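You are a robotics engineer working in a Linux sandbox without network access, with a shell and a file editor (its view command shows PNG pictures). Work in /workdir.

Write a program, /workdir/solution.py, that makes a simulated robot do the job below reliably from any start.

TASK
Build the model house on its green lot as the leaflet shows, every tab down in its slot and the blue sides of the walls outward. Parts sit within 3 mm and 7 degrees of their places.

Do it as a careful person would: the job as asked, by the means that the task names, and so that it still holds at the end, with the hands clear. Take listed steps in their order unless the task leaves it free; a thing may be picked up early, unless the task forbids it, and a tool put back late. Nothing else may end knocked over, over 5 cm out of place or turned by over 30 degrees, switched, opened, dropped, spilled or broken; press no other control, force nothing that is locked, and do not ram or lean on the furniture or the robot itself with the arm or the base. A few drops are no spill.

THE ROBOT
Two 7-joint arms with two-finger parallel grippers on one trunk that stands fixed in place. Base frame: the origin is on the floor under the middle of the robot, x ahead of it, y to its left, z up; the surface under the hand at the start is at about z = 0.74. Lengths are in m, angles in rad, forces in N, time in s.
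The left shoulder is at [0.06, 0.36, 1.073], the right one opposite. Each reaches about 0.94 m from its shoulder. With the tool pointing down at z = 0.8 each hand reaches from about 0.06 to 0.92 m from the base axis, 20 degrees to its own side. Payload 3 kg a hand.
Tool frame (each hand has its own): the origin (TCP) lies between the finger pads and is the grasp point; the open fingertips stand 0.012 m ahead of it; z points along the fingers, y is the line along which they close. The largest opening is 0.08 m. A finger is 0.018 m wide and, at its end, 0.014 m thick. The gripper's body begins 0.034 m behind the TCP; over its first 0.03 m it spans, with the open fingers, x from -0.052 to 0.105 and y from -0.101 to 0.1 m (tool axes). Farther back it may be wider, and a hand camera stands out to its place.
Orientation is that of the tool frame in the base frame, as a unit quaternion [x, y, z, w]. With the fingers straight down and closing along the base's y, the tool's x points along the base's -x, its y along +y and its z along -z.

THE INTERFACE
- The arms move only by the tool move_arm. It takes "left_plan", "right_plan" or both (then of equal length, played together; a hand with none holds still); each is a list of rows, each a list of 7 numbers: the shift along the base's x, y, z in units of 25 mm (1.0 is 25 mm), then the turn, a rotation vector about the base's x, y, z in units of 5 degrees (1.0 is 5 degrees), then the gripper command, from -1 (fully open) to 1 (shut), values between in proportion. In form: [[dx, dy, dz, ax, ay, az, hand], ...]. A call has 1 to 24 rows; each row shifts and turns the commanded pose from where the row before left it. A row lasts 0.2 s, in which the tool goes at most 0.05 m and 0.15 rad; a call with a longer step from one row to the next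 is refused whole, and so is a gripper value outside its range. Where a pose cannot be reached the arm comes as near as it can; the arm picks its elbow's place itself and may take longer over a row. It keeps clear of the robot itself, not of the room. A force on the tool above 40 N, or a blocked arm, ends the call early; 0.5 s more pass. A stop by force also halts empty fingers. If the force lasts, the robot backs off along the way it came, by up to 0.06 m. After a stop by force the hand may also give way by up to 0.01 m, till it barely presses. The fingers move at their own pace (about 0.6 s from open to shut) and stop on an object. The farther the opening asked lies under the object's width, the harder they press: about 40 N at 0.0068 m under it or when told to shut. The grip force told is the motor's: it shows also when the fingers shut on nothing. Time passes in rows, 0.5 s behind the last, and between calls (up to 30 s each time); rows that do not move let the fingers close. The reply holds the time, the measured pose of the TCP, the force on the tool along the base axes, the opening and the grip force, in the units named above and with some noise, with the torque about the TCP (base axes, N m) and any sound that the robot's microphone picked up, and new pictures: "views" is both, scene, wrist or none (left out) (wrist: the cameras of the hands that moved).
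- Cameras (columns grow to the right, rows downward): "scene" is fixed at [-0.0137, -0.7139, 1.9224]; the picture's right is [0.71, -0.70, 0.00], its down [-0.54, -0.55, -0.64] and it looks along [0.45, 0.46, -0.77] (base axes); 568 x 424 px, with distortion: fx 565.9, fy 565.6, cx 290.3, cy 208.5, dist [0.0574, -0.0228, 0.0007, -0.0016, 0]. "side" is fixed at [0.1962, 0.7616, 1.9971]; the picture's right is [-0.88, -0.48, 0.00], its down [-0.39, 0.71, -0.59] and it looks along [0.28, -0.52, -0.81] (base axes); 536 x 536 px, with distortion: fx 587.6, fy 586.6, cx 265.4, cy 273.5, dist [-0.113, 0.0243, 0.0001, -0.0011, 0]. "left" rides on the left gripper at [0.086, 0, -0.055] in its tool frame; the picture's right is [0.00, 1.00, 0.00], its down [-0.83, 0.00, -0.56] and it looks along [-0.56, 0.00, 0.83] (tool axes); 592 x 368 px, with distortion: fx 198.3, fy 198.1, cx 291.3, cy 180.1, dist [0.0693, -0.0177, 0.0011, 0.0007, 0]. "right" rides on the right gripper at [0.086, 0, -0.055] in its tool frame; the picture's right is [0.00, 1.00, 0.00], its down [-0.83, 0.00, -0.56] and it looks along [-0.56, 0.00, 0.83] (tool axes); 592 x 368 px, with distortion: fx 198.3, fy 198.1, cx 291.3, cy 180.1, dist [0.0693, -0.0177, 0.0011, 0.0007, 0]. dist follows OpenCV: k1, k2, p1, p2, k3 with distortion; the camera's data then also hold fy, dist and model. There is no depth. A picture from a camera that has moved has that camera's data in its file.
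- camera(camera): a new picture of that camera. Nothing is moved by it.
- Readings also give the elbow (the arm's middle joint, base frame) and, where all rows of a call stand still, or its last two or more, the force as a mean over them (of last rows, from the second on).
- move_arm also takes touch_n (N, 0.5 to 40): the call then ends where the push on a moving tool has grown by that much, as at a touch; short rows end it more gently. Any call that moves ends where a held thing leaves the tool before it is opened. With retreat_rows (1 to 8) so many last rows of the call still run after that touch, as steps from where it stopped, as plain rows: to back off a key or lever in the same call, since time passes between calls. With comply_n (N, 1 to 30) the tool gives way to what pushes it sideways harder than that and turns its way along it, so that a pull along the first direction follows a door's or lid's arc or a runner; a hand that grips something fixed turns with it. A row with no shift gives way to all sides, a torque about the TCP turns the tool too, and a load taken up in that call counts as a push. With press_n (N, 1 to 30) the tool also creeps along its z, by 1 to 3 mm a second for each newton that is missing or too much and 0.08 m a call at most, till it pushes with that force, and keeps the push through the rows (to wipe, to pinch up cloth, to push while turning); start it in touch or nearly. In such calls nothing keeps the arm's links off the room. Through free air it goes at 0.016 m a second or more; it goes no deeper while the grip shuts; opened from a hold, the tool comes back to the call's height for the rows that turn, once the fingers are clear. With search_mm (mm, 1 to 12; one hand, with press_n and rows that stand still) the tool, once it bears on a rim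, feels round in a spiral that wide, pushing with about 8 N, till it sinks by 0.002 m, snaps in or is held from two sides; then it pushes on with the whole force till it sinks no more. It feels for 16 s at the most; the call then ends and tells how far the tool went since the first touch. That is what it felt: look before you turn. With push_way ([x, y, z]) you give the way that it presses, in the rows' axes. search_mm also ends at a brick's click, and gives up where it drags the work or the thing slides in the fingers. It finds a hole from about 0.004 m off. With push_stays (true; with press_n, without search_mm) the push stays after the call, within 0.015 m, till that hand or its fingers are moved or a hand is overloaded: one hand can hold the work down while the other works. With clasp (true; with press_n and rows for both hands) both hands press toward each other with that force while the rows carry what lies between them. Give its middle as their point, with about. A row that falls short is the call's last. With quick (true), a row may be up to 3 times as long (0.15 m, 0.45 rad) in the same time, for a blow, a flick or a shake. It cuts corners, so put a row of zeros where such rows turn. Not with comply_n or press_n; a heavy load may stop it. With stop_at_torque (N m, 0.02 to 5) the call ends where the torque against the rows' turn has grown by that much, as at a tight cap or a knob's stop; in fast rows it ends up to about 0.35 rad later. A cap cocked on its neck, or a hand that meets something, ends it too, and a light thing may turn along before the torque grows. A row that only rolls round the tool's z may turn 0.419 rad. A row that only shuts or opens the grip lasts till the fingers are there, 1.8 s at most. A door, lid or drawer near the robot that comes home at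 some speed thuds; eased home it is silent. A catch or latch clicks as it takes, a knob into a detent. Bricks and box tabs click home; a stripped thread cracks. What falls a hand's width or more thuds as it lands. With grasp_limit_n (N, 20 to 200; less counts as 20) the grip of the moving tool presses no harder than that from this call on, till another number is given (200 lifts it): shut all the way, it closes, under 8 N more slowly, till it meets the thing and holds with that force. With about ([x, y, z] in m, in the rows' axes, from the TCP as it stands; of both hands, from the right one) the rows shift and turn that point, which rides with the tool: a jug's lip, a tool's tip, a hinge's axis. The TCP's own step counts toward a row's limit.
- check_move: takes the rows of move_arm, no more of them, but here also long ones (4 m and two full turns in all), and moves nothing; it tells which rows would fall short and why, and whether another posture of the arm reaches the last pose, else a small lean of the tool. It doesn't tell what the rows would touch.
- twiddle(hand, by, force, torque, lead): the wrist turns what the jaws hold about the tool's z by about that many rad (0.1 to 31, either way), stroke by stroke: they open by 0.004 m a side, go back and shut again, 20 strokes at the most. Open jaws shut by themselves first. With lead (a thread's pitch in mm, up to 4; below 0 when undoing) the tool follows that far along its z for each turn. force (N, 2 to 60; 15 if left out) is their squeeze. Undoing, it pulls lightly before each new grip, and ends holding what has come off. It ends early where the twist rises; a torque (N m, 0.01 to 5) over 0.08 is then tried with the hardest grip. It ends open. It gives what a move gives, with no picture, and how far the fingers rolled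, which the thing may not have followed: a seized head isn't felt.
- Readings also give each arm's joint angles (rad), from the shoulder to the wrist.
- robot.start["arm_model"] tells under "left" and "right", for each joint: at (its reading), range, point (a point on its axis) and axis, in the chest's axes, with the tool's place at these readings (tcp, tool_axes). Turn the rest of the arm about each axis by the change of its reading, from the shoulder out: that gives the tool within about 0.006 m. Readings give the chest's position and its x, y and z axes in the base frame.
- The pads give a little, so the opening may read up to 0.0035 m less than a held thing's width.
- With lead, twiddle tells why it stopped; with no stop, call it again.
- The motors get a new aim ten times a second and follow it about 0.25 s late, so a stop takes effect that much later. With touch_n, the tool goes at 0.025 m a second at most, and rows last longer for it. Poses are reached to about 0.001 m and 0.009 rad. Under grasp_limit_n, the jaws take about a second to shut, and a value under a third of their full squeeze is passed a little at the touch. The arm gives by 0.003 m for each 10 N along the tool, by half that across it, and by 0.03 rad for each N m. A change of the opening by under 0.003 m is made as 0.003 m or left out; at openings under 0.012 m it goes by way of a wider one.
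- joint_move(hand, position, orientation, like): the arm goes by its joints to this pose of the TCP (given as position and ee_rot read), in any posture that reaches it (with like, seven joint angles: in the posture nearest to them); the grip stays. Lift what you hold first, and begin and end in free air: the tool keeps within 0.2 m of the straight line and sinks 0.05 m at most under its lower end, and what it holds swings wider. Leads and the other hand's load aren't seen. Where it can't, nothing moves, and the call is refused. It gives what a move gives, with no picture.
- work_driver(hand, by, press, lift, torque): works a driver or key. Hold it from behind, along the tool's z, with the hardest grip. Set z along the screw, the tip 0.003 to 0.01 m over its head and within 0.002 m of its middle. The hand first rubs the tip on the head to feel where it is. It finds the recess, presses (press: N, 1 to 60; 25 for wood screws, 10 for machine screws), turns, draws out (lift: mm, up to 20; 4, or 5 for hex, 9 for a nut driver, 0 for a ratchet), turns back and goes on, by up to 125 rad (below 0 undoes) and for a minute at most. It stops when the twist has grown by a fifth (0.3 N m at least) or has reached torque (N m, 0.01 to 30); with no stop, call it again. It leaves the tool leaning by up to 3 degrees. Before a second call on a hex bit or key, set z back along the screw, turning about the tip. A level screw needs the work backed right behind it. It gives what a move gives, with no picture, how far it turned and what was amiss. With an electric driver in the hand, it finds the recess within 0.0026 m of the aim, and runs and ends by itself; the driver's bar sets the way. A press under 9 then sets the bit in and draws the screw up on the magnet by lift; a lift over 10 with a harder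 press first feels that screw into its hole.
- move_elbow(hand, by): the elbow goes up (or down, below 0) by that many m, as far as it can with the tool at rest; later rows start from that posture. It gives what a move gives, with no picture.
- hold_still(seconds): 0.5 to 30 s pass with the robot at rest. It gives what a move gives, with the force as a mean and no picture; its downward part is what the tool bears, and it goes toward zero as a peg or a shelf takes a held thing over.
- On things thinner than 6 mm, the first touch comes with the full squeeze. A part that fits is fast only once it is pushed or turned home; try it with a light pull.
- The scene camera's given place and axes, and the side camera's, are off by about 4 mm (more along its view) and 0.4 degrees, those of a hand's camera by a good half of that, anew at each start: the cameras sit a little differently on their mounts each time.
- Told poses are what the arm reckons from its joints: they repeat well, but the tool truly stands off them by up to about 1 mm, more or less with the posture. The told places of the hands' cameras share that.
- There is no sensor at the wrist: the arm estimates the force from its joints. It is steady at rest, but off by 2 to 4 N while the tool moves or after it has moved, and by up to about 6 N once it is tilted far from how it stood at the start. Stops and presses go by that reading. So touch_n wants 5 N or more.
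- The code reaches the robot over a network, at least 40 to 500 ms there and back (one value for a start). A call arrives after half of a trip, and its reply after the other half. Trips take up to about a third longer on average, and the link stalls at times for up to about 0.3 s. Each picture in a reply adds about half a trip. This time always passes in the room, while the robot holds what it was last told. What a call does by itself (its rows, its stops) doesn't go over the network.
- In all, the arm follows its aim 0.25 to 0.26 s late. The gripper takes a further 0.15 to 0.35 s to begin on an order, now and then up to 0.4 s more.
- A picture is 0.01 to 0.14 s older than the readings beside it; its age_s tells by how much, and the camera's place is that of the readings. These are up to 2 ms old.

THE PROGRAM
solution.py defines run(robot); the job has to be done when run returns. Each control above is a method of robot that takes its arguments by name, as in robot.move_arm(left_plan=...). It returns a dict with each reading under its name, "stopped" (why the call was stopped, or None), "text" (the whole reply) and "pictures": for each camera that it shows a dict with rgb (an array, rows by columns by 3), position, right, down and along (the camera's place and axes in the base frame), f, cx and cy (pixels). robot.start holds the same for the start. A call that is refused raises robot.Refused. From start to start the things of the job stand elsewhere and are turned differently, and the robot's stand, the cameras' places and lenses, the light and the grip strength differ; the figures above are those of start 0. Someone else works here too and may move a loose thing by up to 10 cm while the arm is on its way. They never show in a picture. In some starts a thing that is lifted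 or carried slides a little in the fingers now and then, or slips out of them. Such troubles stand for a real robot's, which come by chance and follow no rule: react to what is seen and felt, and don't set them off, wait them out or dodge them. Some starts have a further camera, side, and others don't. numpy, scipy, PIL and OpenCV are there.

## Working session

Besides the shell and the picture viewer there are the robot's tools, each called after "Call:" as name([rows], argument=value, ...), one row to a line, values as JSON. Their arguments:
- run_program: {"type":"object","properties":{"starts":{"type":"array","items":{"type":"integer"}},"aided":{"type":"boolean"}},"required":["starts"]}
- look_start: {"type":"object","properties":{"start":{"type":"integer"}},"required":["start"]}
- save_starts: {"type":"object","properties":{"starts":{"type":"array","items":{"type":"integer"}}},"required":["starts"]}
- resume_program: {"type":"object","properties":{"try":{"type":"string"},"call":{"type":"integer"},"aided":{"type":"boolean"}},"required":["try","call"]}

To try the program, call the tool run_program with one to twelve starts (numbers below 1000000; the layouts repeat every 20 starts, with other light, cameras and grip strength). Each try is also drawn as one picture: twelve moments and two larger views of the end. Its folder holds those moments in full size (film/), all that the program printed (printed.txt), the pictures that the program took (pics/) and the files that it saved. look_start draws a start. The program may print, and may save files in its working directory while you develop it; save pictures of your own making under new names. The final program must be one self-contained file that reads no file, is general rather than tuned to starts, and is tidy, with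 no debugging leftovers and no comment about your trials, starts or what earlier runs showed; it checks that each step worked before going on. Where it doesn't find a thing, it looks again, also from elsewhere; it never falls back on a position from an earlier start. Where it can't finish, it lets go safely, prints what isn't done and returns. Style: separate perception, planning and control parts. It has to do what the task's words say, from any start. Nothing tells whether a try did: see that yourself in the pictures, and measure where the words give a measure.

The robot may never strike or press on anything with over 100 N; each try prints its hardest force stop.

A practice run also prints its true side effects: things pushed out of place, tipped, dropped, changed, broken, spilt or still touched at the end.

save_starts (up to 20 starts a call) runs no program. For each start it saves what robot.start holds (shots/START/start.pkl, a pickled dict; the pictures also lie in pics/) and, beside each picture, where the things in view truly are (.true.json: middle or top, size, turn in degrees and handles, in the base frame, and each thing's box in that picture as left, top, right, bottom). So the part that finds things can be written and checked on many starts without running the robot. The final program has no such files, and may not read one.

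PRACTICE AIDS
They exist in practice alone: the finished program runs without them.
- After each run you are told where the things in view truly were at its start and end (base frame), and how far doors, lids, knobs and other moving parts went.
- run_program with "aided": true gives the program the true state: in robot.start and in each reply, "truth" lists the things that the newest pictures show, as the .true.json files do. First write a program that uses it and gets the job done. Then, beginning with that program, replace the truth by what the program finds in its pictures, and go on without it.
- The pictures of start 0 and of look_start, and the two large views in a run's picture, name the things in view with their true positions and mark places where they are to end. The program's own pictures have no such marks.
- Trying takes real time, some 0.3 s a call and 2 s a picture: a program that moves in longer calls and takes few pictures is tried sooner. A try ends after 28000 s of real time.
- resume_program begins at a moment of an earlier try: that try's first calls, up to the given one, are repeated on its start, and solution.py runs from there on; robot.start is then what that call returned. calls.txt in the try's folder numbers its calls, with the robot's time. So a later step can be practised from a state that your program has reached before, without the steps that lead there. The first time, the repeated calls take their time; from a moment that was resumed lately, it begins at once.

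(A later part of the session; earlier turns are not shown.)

```bash
cd /workdir && wc -l src/* && ls dev runs
```

```text
   210 src/a_geometry.py
   316 src/b_kit.py
   741 src/c_perception.py
   589 src/d_planning.py
   175 src/e_control.py
   450 src/f_job.py
  2481 total
dev:
base.py
bench.py
build.sh
cal005.pkl
collect.py
cols.pkl
data.py
ed.py
fake.py
fixed0.pkl
fixed4.pkl
hooks.py
lotfit.py
ls.py
meas.py
mkworld.py
par.sh
replay.py
route.py
s7.py
see.py
sheet.py
sol.py
sol_old.py
state6.pkl
t1.py
t10.py
t11.py
t12.py
t13.py
t14.py
t15.py
t16.py
t17.py
t18.py
t19.py
t2.py
t20.py
t21.py
t22.py
t23.py
t24.py
t25.py
t26.py
t27.py
t28.py
t3.py
t4.py
t5.py
t6.py
t7.py
t8.py
t9.py
top.py
two.sh
util.py
world0.pkl
world1.pkl
world10.pkl
world11.pkl
world2.pkl
world3.pkl
world4.pkl
world5.pkl
world6.pkl
world7.pkl
world8.pkl
world9.pkl

runs:
002_start1
003_start0
004_start0
005_start0
005_start1
005_start4
006_start0
006_start4
007_start0
007_start1
007_start10
007_start11
007_start2
007_start3
007_start4
007_start5
007_start6
007_start7
007_start8
007_start9
008_start4
009_start0
010_start3
010_start6
011_start0
011_start15
011_start3
011_start6
```

```bash
cd /workdir && cat src/a_geometry.py src/b_kit.py
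```

```text
"""Builds the model house on its lot with two arms.

Sections: geometry, the kit, perception, planning, control, the job.
Poses are 4 x 4 matrices in the base frame, in metres; shapes are written in millimetres.
"""
import itertools
from functools import cached_property, lru_cache
from types import SimpleNamespace

import cv2
import numpy as np
from scipy.spatial import ConvexHull
from scipy.spatial.transform import Rotation

cv2.setNumThreads(1)

# =============================================================================================
# Geometry
# =============================================================================================

MM = 0.001
DEG = np.pi / 180
EX, EY, EZ = np.eye(3)


def unit(v):
    v = np.asarray(v, float)
    return v / np.maximum(np.linalg.norm(v, axis=-1, keepdims=True), 1e-12)


def dot(a, b):
    return (a * b).sum(-1)


def pose(rotation=None, position=None):
    T = np.eye(4)
    if rotation is not None:
        T[:3, :3] = rotation
    if position is not None:
        T[:3, 3] = position
    return T


def frames(across, along, positions):
    """Many poses at once, from their y axes, z axes and origins."""
    across, along, positions = np.broadcast_arrays(across, along, positions)
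    T = np.zeros(along.shape[:-1] + (4, 4))
    T[..., :3, :], T[..., 3, 3] = np.stack([np.cross(across, along), across, along, positions], -1), 1
    return T


def shift(*vector):
    return pose(position=np.hstack(vector))


def turn(axis, angle=1.0):
    return pose(cv2.Rodrigues(np.asarray(axis, float) * angle)[0])


def inverse(T):
    return np.linalg.inv(T)


def apply(T, points):
    return points @ T[:3, :3].T + T[:3, 3]


def rotvec(R):
    return Rotation.from_matrix(R[:3, :3]).as_rotvec()


def bring(a, b):
    """The smallest turn that brings direction a onto direction b."""
    axis = np.cross(a, b)
    if np.linalg.norm(axis) < 1e-9:
        axis = np.cross(a, [0.6, 0.8, 0.0] if abs(a[2]) > 0.5 else EZ)
    return turn(unit(axis), np.arccos(np.clip(np.dot(unit(a), unit(b)), -1, 1)))


def angle_between(A, B):
    return np.arccos(np.clip(((A[:3, :3] * B[:3, :3]).sum() - 1) / 2, -1, 1))


def distance_between(A, B):
    return np.linalg.norm(A[:3, 3] - B[:3, 3])


def heading(T):
    return np.arctan2(T[1, 0], T[0, 0])


def flat_pose(x, y, z, yaw):
    return shift(x, y, z) @ turn(EZ, yaw)


def nudge(T, step):
    """The pose shifted by step[:3] and turned about its own origin by step[3:]."""
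    return pose(turn(step[3:])[:3, :3] @ T[:3, :3], T[:3, 3] + step[:3])


def difference(A, B):
    """The step that nudges B into A."""
    return np.r_[A[:3, 3] - B[:3, 3], rotvec(A[:3, :3] @ B[:3, :3].T)]


def between(A, B, stride, swing):
    """Poses on the straight way from A (left out) to B, at most stride and swing apart."""
    step = difference(B, A)
    count = int(max(1, np.ceil(np.linalg.norm(step[:3]) / stride), np.ceil(np.linalg.norm(step[3:]) / swing)))
    return [nudge(A, step * (k + 1) / count) for k in range(count)]


def along_line(a, b, spacing):
    count = max(1, int(round(np.linalg.norm(b - a) / spacing)))
    return a + (np.arange(count)[:, None] + 0.5) / count * (b - a)


def sphere_points(count):
    steps = np.arange(count) + 0.5
    height, angle = 1 - 2 * steps / count, steps * np.pi * (1 + 5 ** 0.5)
    return np.c_[np.sqrt(1 - height ** 2) * np.cos(angle), np.sqrt(1 - height ** 2) * np.sin(angle), height]


class Solid:
    """A convex polyhedron, given by its corners in millimetres."""

    def __init__(self, corners, paint=None, rounded=False):
        hull = ConvexHull(np.asarray(corners, float) * MM)
        self.points = hull.points[hull.vertices]
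        self.rounded = rounded
        planes = []
        for plane in hull.equations:
            if not planes or np.abs(np.array(planes) - plane).max(1).min() > 1e-6:
                planes.append(plane)
        self.planes = np.array(planes)
        self.faces, self.sides = [], {}
        for k, plane in enumerate(self.planes):
            ring = np.flatnonzero(np.abs(self.points @ plane[:3] + plane[3]) < 1e-7)
            spokes = self.points[ring] - self.points[ring].mean(0)
            ring = ring[np.argsort(np.arctan2(spokes @ np.cross(plane[:3], spokes[0]), spokes @ spokes[0]))]
            self.faces.append(ring)
            for a, b in zip(ring, np.roll(ring, -1)):
                self.sides.setdefault((min(a, b), max(a, b)), []).append(k)
        self.paints = [paint(plane[:3]) if callable(paint) else paint for plane in self.planes]

    def wire(self, spacing):
        """Corners and points along the edges."""
        lines = [along_line(self.points[a], self.points[b], spacing) for a, b in self.sides
                 if np.linalg.norm(self.points[a] - self.points[b]) > spacing]
        return np.vstack([self.points] + lines)


class Body:
    """A union of convex solids, for tests of clearance and of sight."""

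    def __init__(self, solids, spacing=5 * MM):
        self.solids = solids
        self.planes = np.vstack([s.planes for s in solids]).astype(np.float32)
        self.firsts = np.cumsum([0] + [len(s.planes) for s in solids[:-1]])
        self.corners = np.vstack([s.points for s in solids])
        self.wire = np.vstack([s.wire(spacing) for s in solids])
        self.low, self.high = self.corners.min(0), self.corners.max(0)
        self.middle = (self.low + self.high) / 2
        self.radius = np.linalg.norm(self.corners - self.middle, axis=1).max()

    def heights(self, points):
        return self.planes[:, :3] @ points.T.astype(np.float32) + self.planes[:, 3:]

    def distance(self, points):
        """Signed distance of points (in the body's frame) from it; never overestimated."""
        return np.maximum.reduceat(self.heights(points), self.firsts).min(0)

    def nearest(self, points, within):
        near = ((points > self.low - within) & (points < self.high + within)).all(1)
        return min(within, self.distance(points[near]).min()) if near.any() else within

    def hides(self, points, eye, slack=0.25 * MM):
        """Which points the body hides from the eye (both in the body's frame)."""
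        start = self.heights(points) + slack
        fall = start - (self.heights(eye[None]) + slack)
        crossing = start / np.where(np.abs(fall) < 1e-9, 1e-9, fall)
        enter = np.maximum.reduceat(np.where(fall > -1e-9, crossing, 0), self.firsts)
        leave = np.minimum.reduceat(np.where(fall > -1e-9, 1, crossing), self.firsts)
        return (np.maximum(enter, 0) < np.minimum(leave, 1)).any(0)


def gap(body_a, pose_a, body_b, pose_b, within=0.03):
    """Clearance between two placed bodies, told up to `within`; below zero where they overlap."""
    relative = inverse(pose_b) @ pose_a
    middle = apply(relative, body_a.middle)
    if np.linalg.norm(middle - np.clip(middle, body_b.low, body_b.high)) > body_a.radius + within:
        return within
    return min(body_b.nearest(apply(relative, body_a.wire), within),
               body_a.nearest(apply(inverse(relative), body_b.wire), within))


def box(x, y, z):
    """Corners of a box; each argument is a span or a half-width."""
    return list(itertools.product(*[(-s, s) if np.isscalar(s) else s for s in (x, y, z)]))


def slab(outline, y):
    """Corners of an outline in the x-z plane, drawn out along y."""
    return [(x, side, z) for x, z in outline for side in ((-y, y) if np.isscalar(y) else y)]


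def lathe(profile, sides=16):
    """Corners of a profile of (radius, height) pairs, spun about z."""
    angles = np.arange(sides) * 2 * np.pi / sides
    return [(r * np.cos(a), r * np.sin(a), z) for r, z in profile for a in angles]


# =============================================================================================
# The kit: shapes, colours, grips and places
# =============================================================================================

(ANYTHING, TABLE, WHITE, BLUE, GLASS, RED, WOOD, FLOOR, LAWN, SOIL, SLOT, SLATE, PINK, LEAF, BARK,
 PAPER, BRICK) = range(17)

HALF_TURN = [np.eye(4), turn(EZ, np.pi)]
ANY_TURN = [turn(EZ, k * 15 * DEG) for k in range(24)]
TAB_DEPTH = 8 * MM


class Polygon:
    """A flat convex patch of paint; its points run anticlockwise round its normal."""

    def __init__(self, points, normal, paint):
        spokes = points - points.mean(0)
        order = np.argsort(np.arctan2(spokes @ np.cross(normal, spokes[0]), spokes @ spokes[0]))
        self.points, self.normal, self.paint = points[order], np.asarray(normal, float), paint

    def covers(self, points):
        inward = np.cross(self.normal, np.roll(self.points, -1, 0) - self.points)
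        inside = (points @ inward.T >= (inward * self.points).sum(1)).all(1)
        return inside & (np.abs((points - self.points[0]) @ self.normal) < 1e-6)


def decal(paint, normal, corners):
    return Polygon(np.unique(np.array(corners, float), axis=0) * MM, normal, paint)


def marking(paint, x, y, length, width):
    return decal(paint, EZ, box((x - length / 2, x + length / 2), (y - width / 2, y + width / 2), 0))


def hole(x, y):
    return decal(SLOT, EZ, np.array(lathe([(4.1, 0)], 12)) + (x, y, 0))


class Kind:
    """One kind of thing, in its own frame: the origin is on the plane it sits on, tabs point down.

    twins:  the turns after which it looks and fits the same
    grips:  (point, closing axis, width) in millimetres
    berths: (kind's name, pose) of the slots it offers to other things
    entry:  the height over its seat from which its neighbours and its slot guide it
    leans:  poses short of its seat in which it may be let go, where the hand has no room otherwise
    """

    def __init__(self, name, solids, decals=(), twins=(np.eye(4),), grips=(), berths=(), entry=TAB_DEPTH,
                 leans=(), spacing=5 * MM):
        self.name, self.twins, self.grips, self.berths = name, np.array(twins), grips, berths
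        self.entry, self.leans = entry, leans
        self.body = Body(solids, spacing)
        self.faces = [Polygon(s.points[ring], s.planes[k, :3], s.paints[k])
                      for s in solids for k, ring in enumerate(s.faces)]
        self.decals = list(decals)

    @cached_property
    def outline(self):
        """Samples along every visible edge: point, direction, both faces' normals, paint, length."""
        rows = []
        spacing = np.clip(self.body.radius / 25, 2 * MM, 6 * MM)

        def add(a, b, normal, beyond, paint, rounded):
            for point in along_line(a, b, spacing):
                length = np.linalg.norm(b - a) / max(1, round(np.linalg.norm(b - a) / spacing))
                rows.append(np.r_[point, unit(b - a), normal, beyond, paint, length, rounded])

        for solid in self.body.solids:
            for k, ring in enumerate(solid.faces):
                for a, b in zip(ring, np.roll(ring, -1)):
                    other = sum(solid.sides[min(a, b), max(a, b)]) - k
                    add(solid.points[a], solid.points[b], solid.planes[k, :3], solid.planes[other, :3],
                        solid.paints[k], solid.rounded)
        rows = np.array(rows)
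        past_edge = rows[:, :3] + 0.3 * MM * np.cross(rows[:, 3:6], rows[:, 6:9]) - 0.05 * MM * rows[:, 6:9]
        past_other = rows[:, :3] - 0.3 * MM * np.cross(rows[:, 3:6], rows[:, 9:12]) - 0.05 * MM * rows[:, 9:12]
        exposed = (self.body.distance(past_edge) > 0) & ((self.body.distance(past_other) > 0) | (rows[:, 14] > 0))
        rows = list(rows[exposed])
        for patch in self.decals:
            for a, b in zip(patch.points, np.roll(patch.points, -1, 0)):
                add(a, b, patch.normal, -patch.normal, patch.paint, False)
        rows = np.array(rows)
        return SimpleNamespace(point=rows[:, :3], tangent=rows[:, 3:6], normal=rows[:, 6:9], beyond=rows[:, 9:12],
                               paint=rows[:, 12].astype(int), length=rows[:, 13], rounded=rows[:, 14] > 0)

    @cached_property
    def skin(self):
        """Samples spread evenly over the surface, in random order, and from where each is seen."""
        count, rng = 1500, np.random.default_rng(0)
        fans = [(face, k) for face in self.faces for k in range(1, len(face.points) - 1)]
        triangles = np.array([face.points[[0, k, k + 1]] for face, k in fans])
        areas = np.cumsum(np.linalg.norm(np.cross(*np.moveaxis(triangles[:, 1:] - triangles[:, :1], 1, 0)), axis=1)) / 2
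        steps = rng.permutation(count) + 0.5
        chosen = np.searchsorted(areas, steps / count * areas[-1])
        reach, side = np.sqrt(steps * 0.7548777 % 1), steps * 0.5698403 % 1
        weights = np.c_[1 - reach, reach * side, reach * (1 - side)]
        points = np.einsum('nk,nkd->nd', weights, triangles[chosen])
        normals = np.array([face.normal for face, _ in fans])[chosen]
        paints = np.array([face.paint for face, _ in fans])[chosen]
        for patch in self.decals:
            paints[patch.covers(points)] = patch.paint
        bare = self.body.distance(points + 0.1 * MM * normals) > 0
        points, normals = points[bare], normals[bare]
        seen = np.array([(normals @ way < 0.05) | ~self.body.hides(points + 0.3 * MM * normals, 10 * way)
                         for way in SIGHT_LINES])
        return SimpleNamespace(point=points.astype(np.float32), normal=normals.astype(np.float32),
                               paint=paints[bare], seen=seen, area=areas[-1] * bare.mean())

    @cached_property
    def rests(self):
        """Orientations in which it can lie on a level surface, upright first."""
        hull = Solid(self.body.corners / MM)
        weight = self.skin.point.mean(0)
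        downs = [-EZ]
        for plane, ring in zip(hull.planes, hull.faces):
            foot = weight - (weight @ plane[:3] + plane[3]) * plane[:3]
            face = Polygon(hull.points[ring], plane[:3], None)
            alike = self.twins[:, :3, :3] @ plane[:3] @ np.array(downs).T
            if face.covers(foot[None])[0] and alike.max() < np.cos(9 * DEG):
                downs.append(plane[:3])
        return [bring(down, -EZ) for down in downs]


class Thing:
    """A thing of some kind; its pose is None while its whereabouts are not known."""

    def __init__(self, kind, at=None):
        self.kind, self.pose = kind, at

    @property
    def middle(self):
        return apply(self.pose, self.kind.body.middle)


SIGHT_LINES = sphere_points(80)


def nearest_twin(kind, seat, at):
    """Of the poses that are as good as this seat, the one nearest to a given pose."""
    if len(kind.twins) > 2:
        return pose(bring(at[:3, 2], seat[:3, 2])[:3, :3] @ at[:3, :3], seat[:3, 3])
    return min(seat @ kind.twins, key=lambda twin: angle_between(twin, at))


def place(x, y, yaw=0, z=0):
    return flat_pose(x * MM, y * MM, z * MM, yaw * DEG)


def tab(x, length, width):
    spans = [((x - length / 2 + inset, x + length / 2 - inset), width / 2 - inset, z)
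             for inset, z in ((0, (-6.8, 0)), (1, (-8, -8)))]
    return Solid(box(*spans[0]) + box(*spans[1]), WOOD)


def siding(normal):
    return BLUE if normal[1] < -0.9 else WHITE


def window(x, width, z=(22, 44)):
    return decal(GLASS, -EY, box((x - width / 2, x + width / 2), (-3, -3), z))


def doorway(x):
    return [decal(WOOD, side * EY, box((x - 8, x + 8), (3 * side, 3 * side), (0, 38))) for side in (-1, 1)]


def wall_grips(xs, half_length, height, tabs, thickness=6):
    """Across the faces near every rim, and from the top edge to the bottom edge."""
    ends = [(side * (half_length - 7), height / 2) for side in (-1, 1)]
    faces = [((x, 0, z), EY, thickness) for x, z in [(x, z) for x in xs for z in (height - 6, 5)] + ends]
    bottoms = [-8 if any(abs(x - middle) < length / 2 + 7 for middle, length in tabs) else 0 for x in xs]
    return faces + [((x, 0, (height + low) / 2), EZ, height - low) for x, low in zip(xs, bottoms)]


def round_grips(levels):
    return [((0, 0, z), spin[:3, 0], width) for z, width in levels for spin in ANY_TURN[:12]]


def tree(name, crown, paint, levels):
    stem = [Solid(lathe(profile, 12), paint, rounded=True) for profile, paint in (
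        ([(2.5, -8), (4, -6), (4, 0)], WOOD), ([(8, 0), (8, 1), (4, 6)], BARK), ([(4, 6), (4, crown[0][1] + 1)], BARK))]
    return Kind(name, stem + [Solid(lathe(crown), paint, rounded=True)], twins=ANY_TURN,
                grips=round_grips(levels))


def outer_wall(name, tabs, decals):
    return Kind(name, [Solid(box(83.5, 3, (0, 55)), siding)] + [tab(x, length, 6) for x, length in tabs],
                decals, grips=wall_grips((0, -15, 15, -35, 35, -55, 55, -72, 72), 83.5, 55, tabs))


def roof_solids():
    def plate(x, near, far):
        return Solid([(a, y, 82 - 0.49 * abs(y) + up) for a in x for y in (near, far) for up in (0, 3.5)], SLATE)

    plates = [plate(x, side * near, side * 67) for side in (-1, 1) for x, near in (((-100, 90), 0), ((90, 100), 13))]
    ribs = [Solid([(x + side, y, z) for side in (-1.5, 1.5) for y, z in ((-30, 67.5), (30, 67.5), (0, 82.2))], WOOD)
            for x in (-81, 81)]
    return plates + ribs + [Solid(box(45, 7, (82, 98)), SLATE)]


HALL = Kind(
    'hall wall',
    [Solid(box(83.4, 3, (0, 25.5)), WHITE), tab(0, 100, 6)]
    + [Solid(box(x, 3, (25.5, 52)), WHITE) for x in ((-83.4, -35.6), 28.4, (35.6, 83.4))],
    doorway(0), HALF_TURN, wall_grips((0, -15, 15, -55, 55, -72, 72), 83.4, 52, [(0, 100)]))
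CROSS = Kind(
    'cross wall',
    [Solid(box(48.4, 3, (26, 52)), WHITE), tab(-27, 22, 6), tab(27, 22, 6)]
    + [Solid(box(x, 3, (0, 26)), WHITE) for x in ((-48.4, -3.6), (3.6, 48.4))],
    doorway(-27) + doorway(27), HALF_TURN, wall_grips((-19, 19, -28, 28, -38, 38), 48.4, 52, [(-27, 22), (27, 22)]),
    entry=26.5 * MM)
WINDOW_WALL = outer_wall('window wall', [(0, 120)], [window(x, 22) for x in (-55.5, 0, 55.5)])
DOOR_WALL = outer_wall('door wall', [(-45, 50), (45, 50)],
                       [window(-68.5, 14), window(35.5, 56, (16, 44)),
                        decal(RED, -EY, box((-43, -27), (-3, -3), (0, 39)))])
GABLE = Kind(
    'gable', [Solid(slab([(-55, 0), (55, 0), (55, 55), (0, 82), (-55, 55)], 3), siding), tab(0, 80, 6)],
    [window(-33, 18), window(33, 18)],
    grips=[((x, 0, z), EY, 6) for x in (0, -14, 14, -30, 30, -46, 46) for z in (75 - 0.49 * abs(x), 5)]
    + [((x, 0, 28), EY, 6) for x in (-48, 48)] + [((x, 0, 31), EZ, 62) for x in (-50, 50)])
FENCE = Kind(
    'fence',
    [Solid(box(50, 2.5, z), WHITE) for z in ((0, 4), (14, 18))] + [tab(0, 80, 5)]
    + [Solid(box((x - 1.7, x + 1.7), 2.5, (4, 24)), WHITE) for x in np.linspace(-48.3, 48.3, 15)],
    twins=HALF_TURN, grips=wall_grips((0, -14, 14, -28, 28, -41, 41), 50, 24, [(0, 80)], 5),
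    leans=[turn(EX, lean * DEG) @ shift(0, 0, 3.5 * MM) for lean in (7, 10)])
CHIMNEY = Kind(
    'chimney', [Solid(box(9, 12, (0, 104)), BRICK), tab(0, 12, 18)], twins=HALF_TURN,
    grips=[((0, 0, z), axis, width) for z in (96, 84, 68, 50, 30, 12) for axis, width in ((EX, 18), (EY, 24))])
PORCH = Kind(
    'porch',
    [Solid(box(20, 11, (0, 4)), WHITE), Solid(box(21, 11, (39, 45)), WHITE), tab(0, 28, 12)]
    + [Solid(box(x, 10, (4, 39)), WHITE) for x in ((-19, -15), (15, 19))],
    twins=HALF_TURN,
    grips=[((0, y, 41), EX, 42) for y in (0, -5, 5)] + [((0, 0, 21), EX, 38), ((0, 0, 3), EX, 40), ((0, 0, 18.5), EZ, 53)]
    + [((x, 0, z), EY, 22) for x in (0, -13, 13) for z in (41, 3)])
SIGN = Kind(
    'sign',
    [Solid(box(17, 7, (0, 3)), BARK), tab(0, 28, 8), Solid(box((-15.5, -10.5), 2.5, (3, 48)), WHITE),
     Solid(box((-10.5, 23), 2.5, (39, 44)), WHITE), Solid(box((-5, 23), 1.5, (19, 39)), RED)],
    grips=[((3.75, 0, z), EX, 38.5) for z in (38, 28)] + [((x, 0, 39), EY, 5) for x in (-4, 12)]
    + [((-13, 0, 24), EY, 5), ((0, 0, 1), EX, 34), ((0, 0, 1), EY, 14), ((4, 0, 18), EZ, 52)])
CHERRY = tree('cherry tree', [(9.2, 18), (16.5, 22.4), (21, 32.3), (21, 42.4), (15.8, 53.9), (5, 60.2)], PINK,
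              [(38, 42)])
CYPRESS = tree('cypress', [(9, 12), (13, 22), (13, 45), (9.5, 68), (2, 88)], LEAF,
               [(44, 26), (36, 26), (26, 26), (54, 25), (62, 23)])
ROOF = Kind(
    'roof', roof_solids(),
    grips=[((x, 0, 93), EY, 14) for x in (0, -18, 18, -34, 34)]
    + [((x, side * y, 83.75 - 0.49 * y), unit([0, side * 0.49, 1]), 3.2)
       for x, y in ((0, 60), (-55, 60), (55, 60), (-92, 45), (92, 45)) for side in (-1, 1)]
    + [((x, 0, 72), EX, 3) for x in (-81, 81)], entry=29 * MM)

# The leaflet's steps in order: the part, its place on the lot, and the side (x, y in the lot's
# frame) from which it is brought in so that it does not graze its neighbours on the way down.
LEAFLET_STEPS = [
    (HALL, place(-10, 30), (0, 0)),
    (CROSS, place(-42, 30, 90), (0, 0)),
    (CROSS, place(22, 30, 90), (0, 0)),
    (WINDOW_WALL, place(-10, 82, 180), (0, 1)),
    (DOOR_WALL, place(-10, -22), (0, -1)),
    (GABLE, place(-97, 30, -90), (-1, 0)),
    (GABLE, place(77, 30, 90), (1, 0)),
    (PORCH, place(-45, -38), (0, -1)),
    (CHIMNEY, place(90.5, 30), (1, 0)),
    (ROOF, place(-10, 30, z=1.5), (0, 0)),
    (CHERRY, place(120, -60), (0, 0)),
    (CYPRESS, place(-128, 70), (-1, 0)),
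    (CYPRESS, place(-128, 22), (-1, 0)),
    (SIGN, place(-114, -72), (0, 0)),
    (FENCE, place(30, -90), (0, 0)),
]

LOT_HEIGHT = 21.4 * MM
LOT = Kind(
    'lot', [Solid(box(150, 105, (-8, 0)), LAWN), Solid(box(152, 107, (-21.4, -8)), SOIL)],
    [marking(FLOOR, -10, 30, 180, 110), marking(WHITE, -45, -76.75, 24, 56.5)]
    + [marking(SLOT, *slot) for slot in (
        (-10, 30, 100, 6), (-42, 57, 6, 22), (22, 57, 6, 22), (-42, 3, 6, 22), (22, 3, 6, 22), (-10, 82, 120, 6),
        (-55, -22, 50, 6), (35, -22, 50, 6), (-97, 30, 6, 80), (77, 30, 6, 80), (90.5, 30, 12, 18),
        (-45, -38, 28, 12), (-114, -72, 28, 8), (30, -90, 80, 5))]
    + [hole(-128, 70), hole(-128, 22), hole(120, -60)],
    berths=[(kind.name, at) for kind, at, _ in LEAFLET_STEPS])

RACK_ORDER = [HALL, CROSS, CROSS, WINDOW_WALL, DOOR_WALL, GABLE, GABLE, FENCE]
RACK_SLOTS = [place(0, (k - 3.5) * 34) for k in range(len(RACK_ORDER))]
RACK = Kind('rack', [Solid(box(89, 138, (-16, 0)), WOOD)], twins=HALF_TURN,
            berths=[(kind.name, slot) for kind in dict.fromkeys(RACK_ORDER) for slot in RACK_SLOTS])
STRIP = Kind('strip', [Solid(box(150, 30, (-16, 0)), WOOD)],
             [marking(SLOT, -72, 0, 12, 28), marking(SLOT, 134, 11, 8, 28), hole(-16, 0), hole(32, 0), hole(86, 0)],
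             berths=[('chimney', place(-125, 0)), ('porch', place(-72, 0, 90))]
             + [(name, place(x, 0)) for name in ('cherry tree', 'cypress') for x in (-16, 32, 86)])
STAND = Kind('leaflet', [Solid(slab([(-150, 0), (-150, 4), (0, 263), (150, 4), (150, 0)], 210), PAPER)],
             twins=HALF_TURN, spacing=15 * MM)
SHEET_FOOT = Kind('foot of the leaflet', [Solid(slab([(-150, 4), (-149, 4), (-105, 82), (-104, 82)], 210), PAPER)])

# The robot's own shape. The hand is in the tool frame; a finger's frame is on its pad; the wrist's
# z is the sixth joint's axis; a limb's z runs from its far joint back to its near one.
PALM = Kind('hand', [Solid(corners, ANYTHING) for corners in (
    box(17, 101, (-100, -34)), box(17, 60, (-34, -34)) + box(32, 45, (-105, -85)), box((-52, -17), 16, (-80, -45)),
    box((76, 110), 15, (-84, -50)), slab([(30, -100), (30, -84), (80, -64), (80, -84)], 15),
    lathe([(46, -260), (46, -105)], 10), lathe([(88, -156), (88, -112)], 10))], spacing=8 * MM)
FINGER = Kind('finger', [Solid(corners, ANYTHING) for corners in (
    box(9, (0, 14), (-6, 12)), box(9, (0, 14), (-6, -6)) + box(10.5, (10, 26), (-22, -22)),
    box(10.5, (10, 26), (-34, -22)))], spacing=4 * MM)
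WRIST = Kind('wrist', [Solid(lathe([(40, -110), (60, -55), (60, 55), (40, 110)], 10), ANYTHING)], spacing=20 * MM)
LIMB = Kind('limb', [Solid(lathe([(55, 0), (68, 120), (68, 400), (40, 450)], 10), ANYTHING)], spacing=20 * MM)

CAMERA_ON_TOOL = shift(0.086, 0, -0.055) @ turn(EY, -34.27 * DEG) @ turn(EZ, 90 * DEG)


def fingers(tool, opening):
    return [Thing(FINGER, tool @ side @ shift(0, opening / 2, 0)) for side in HALF_TURN]
```

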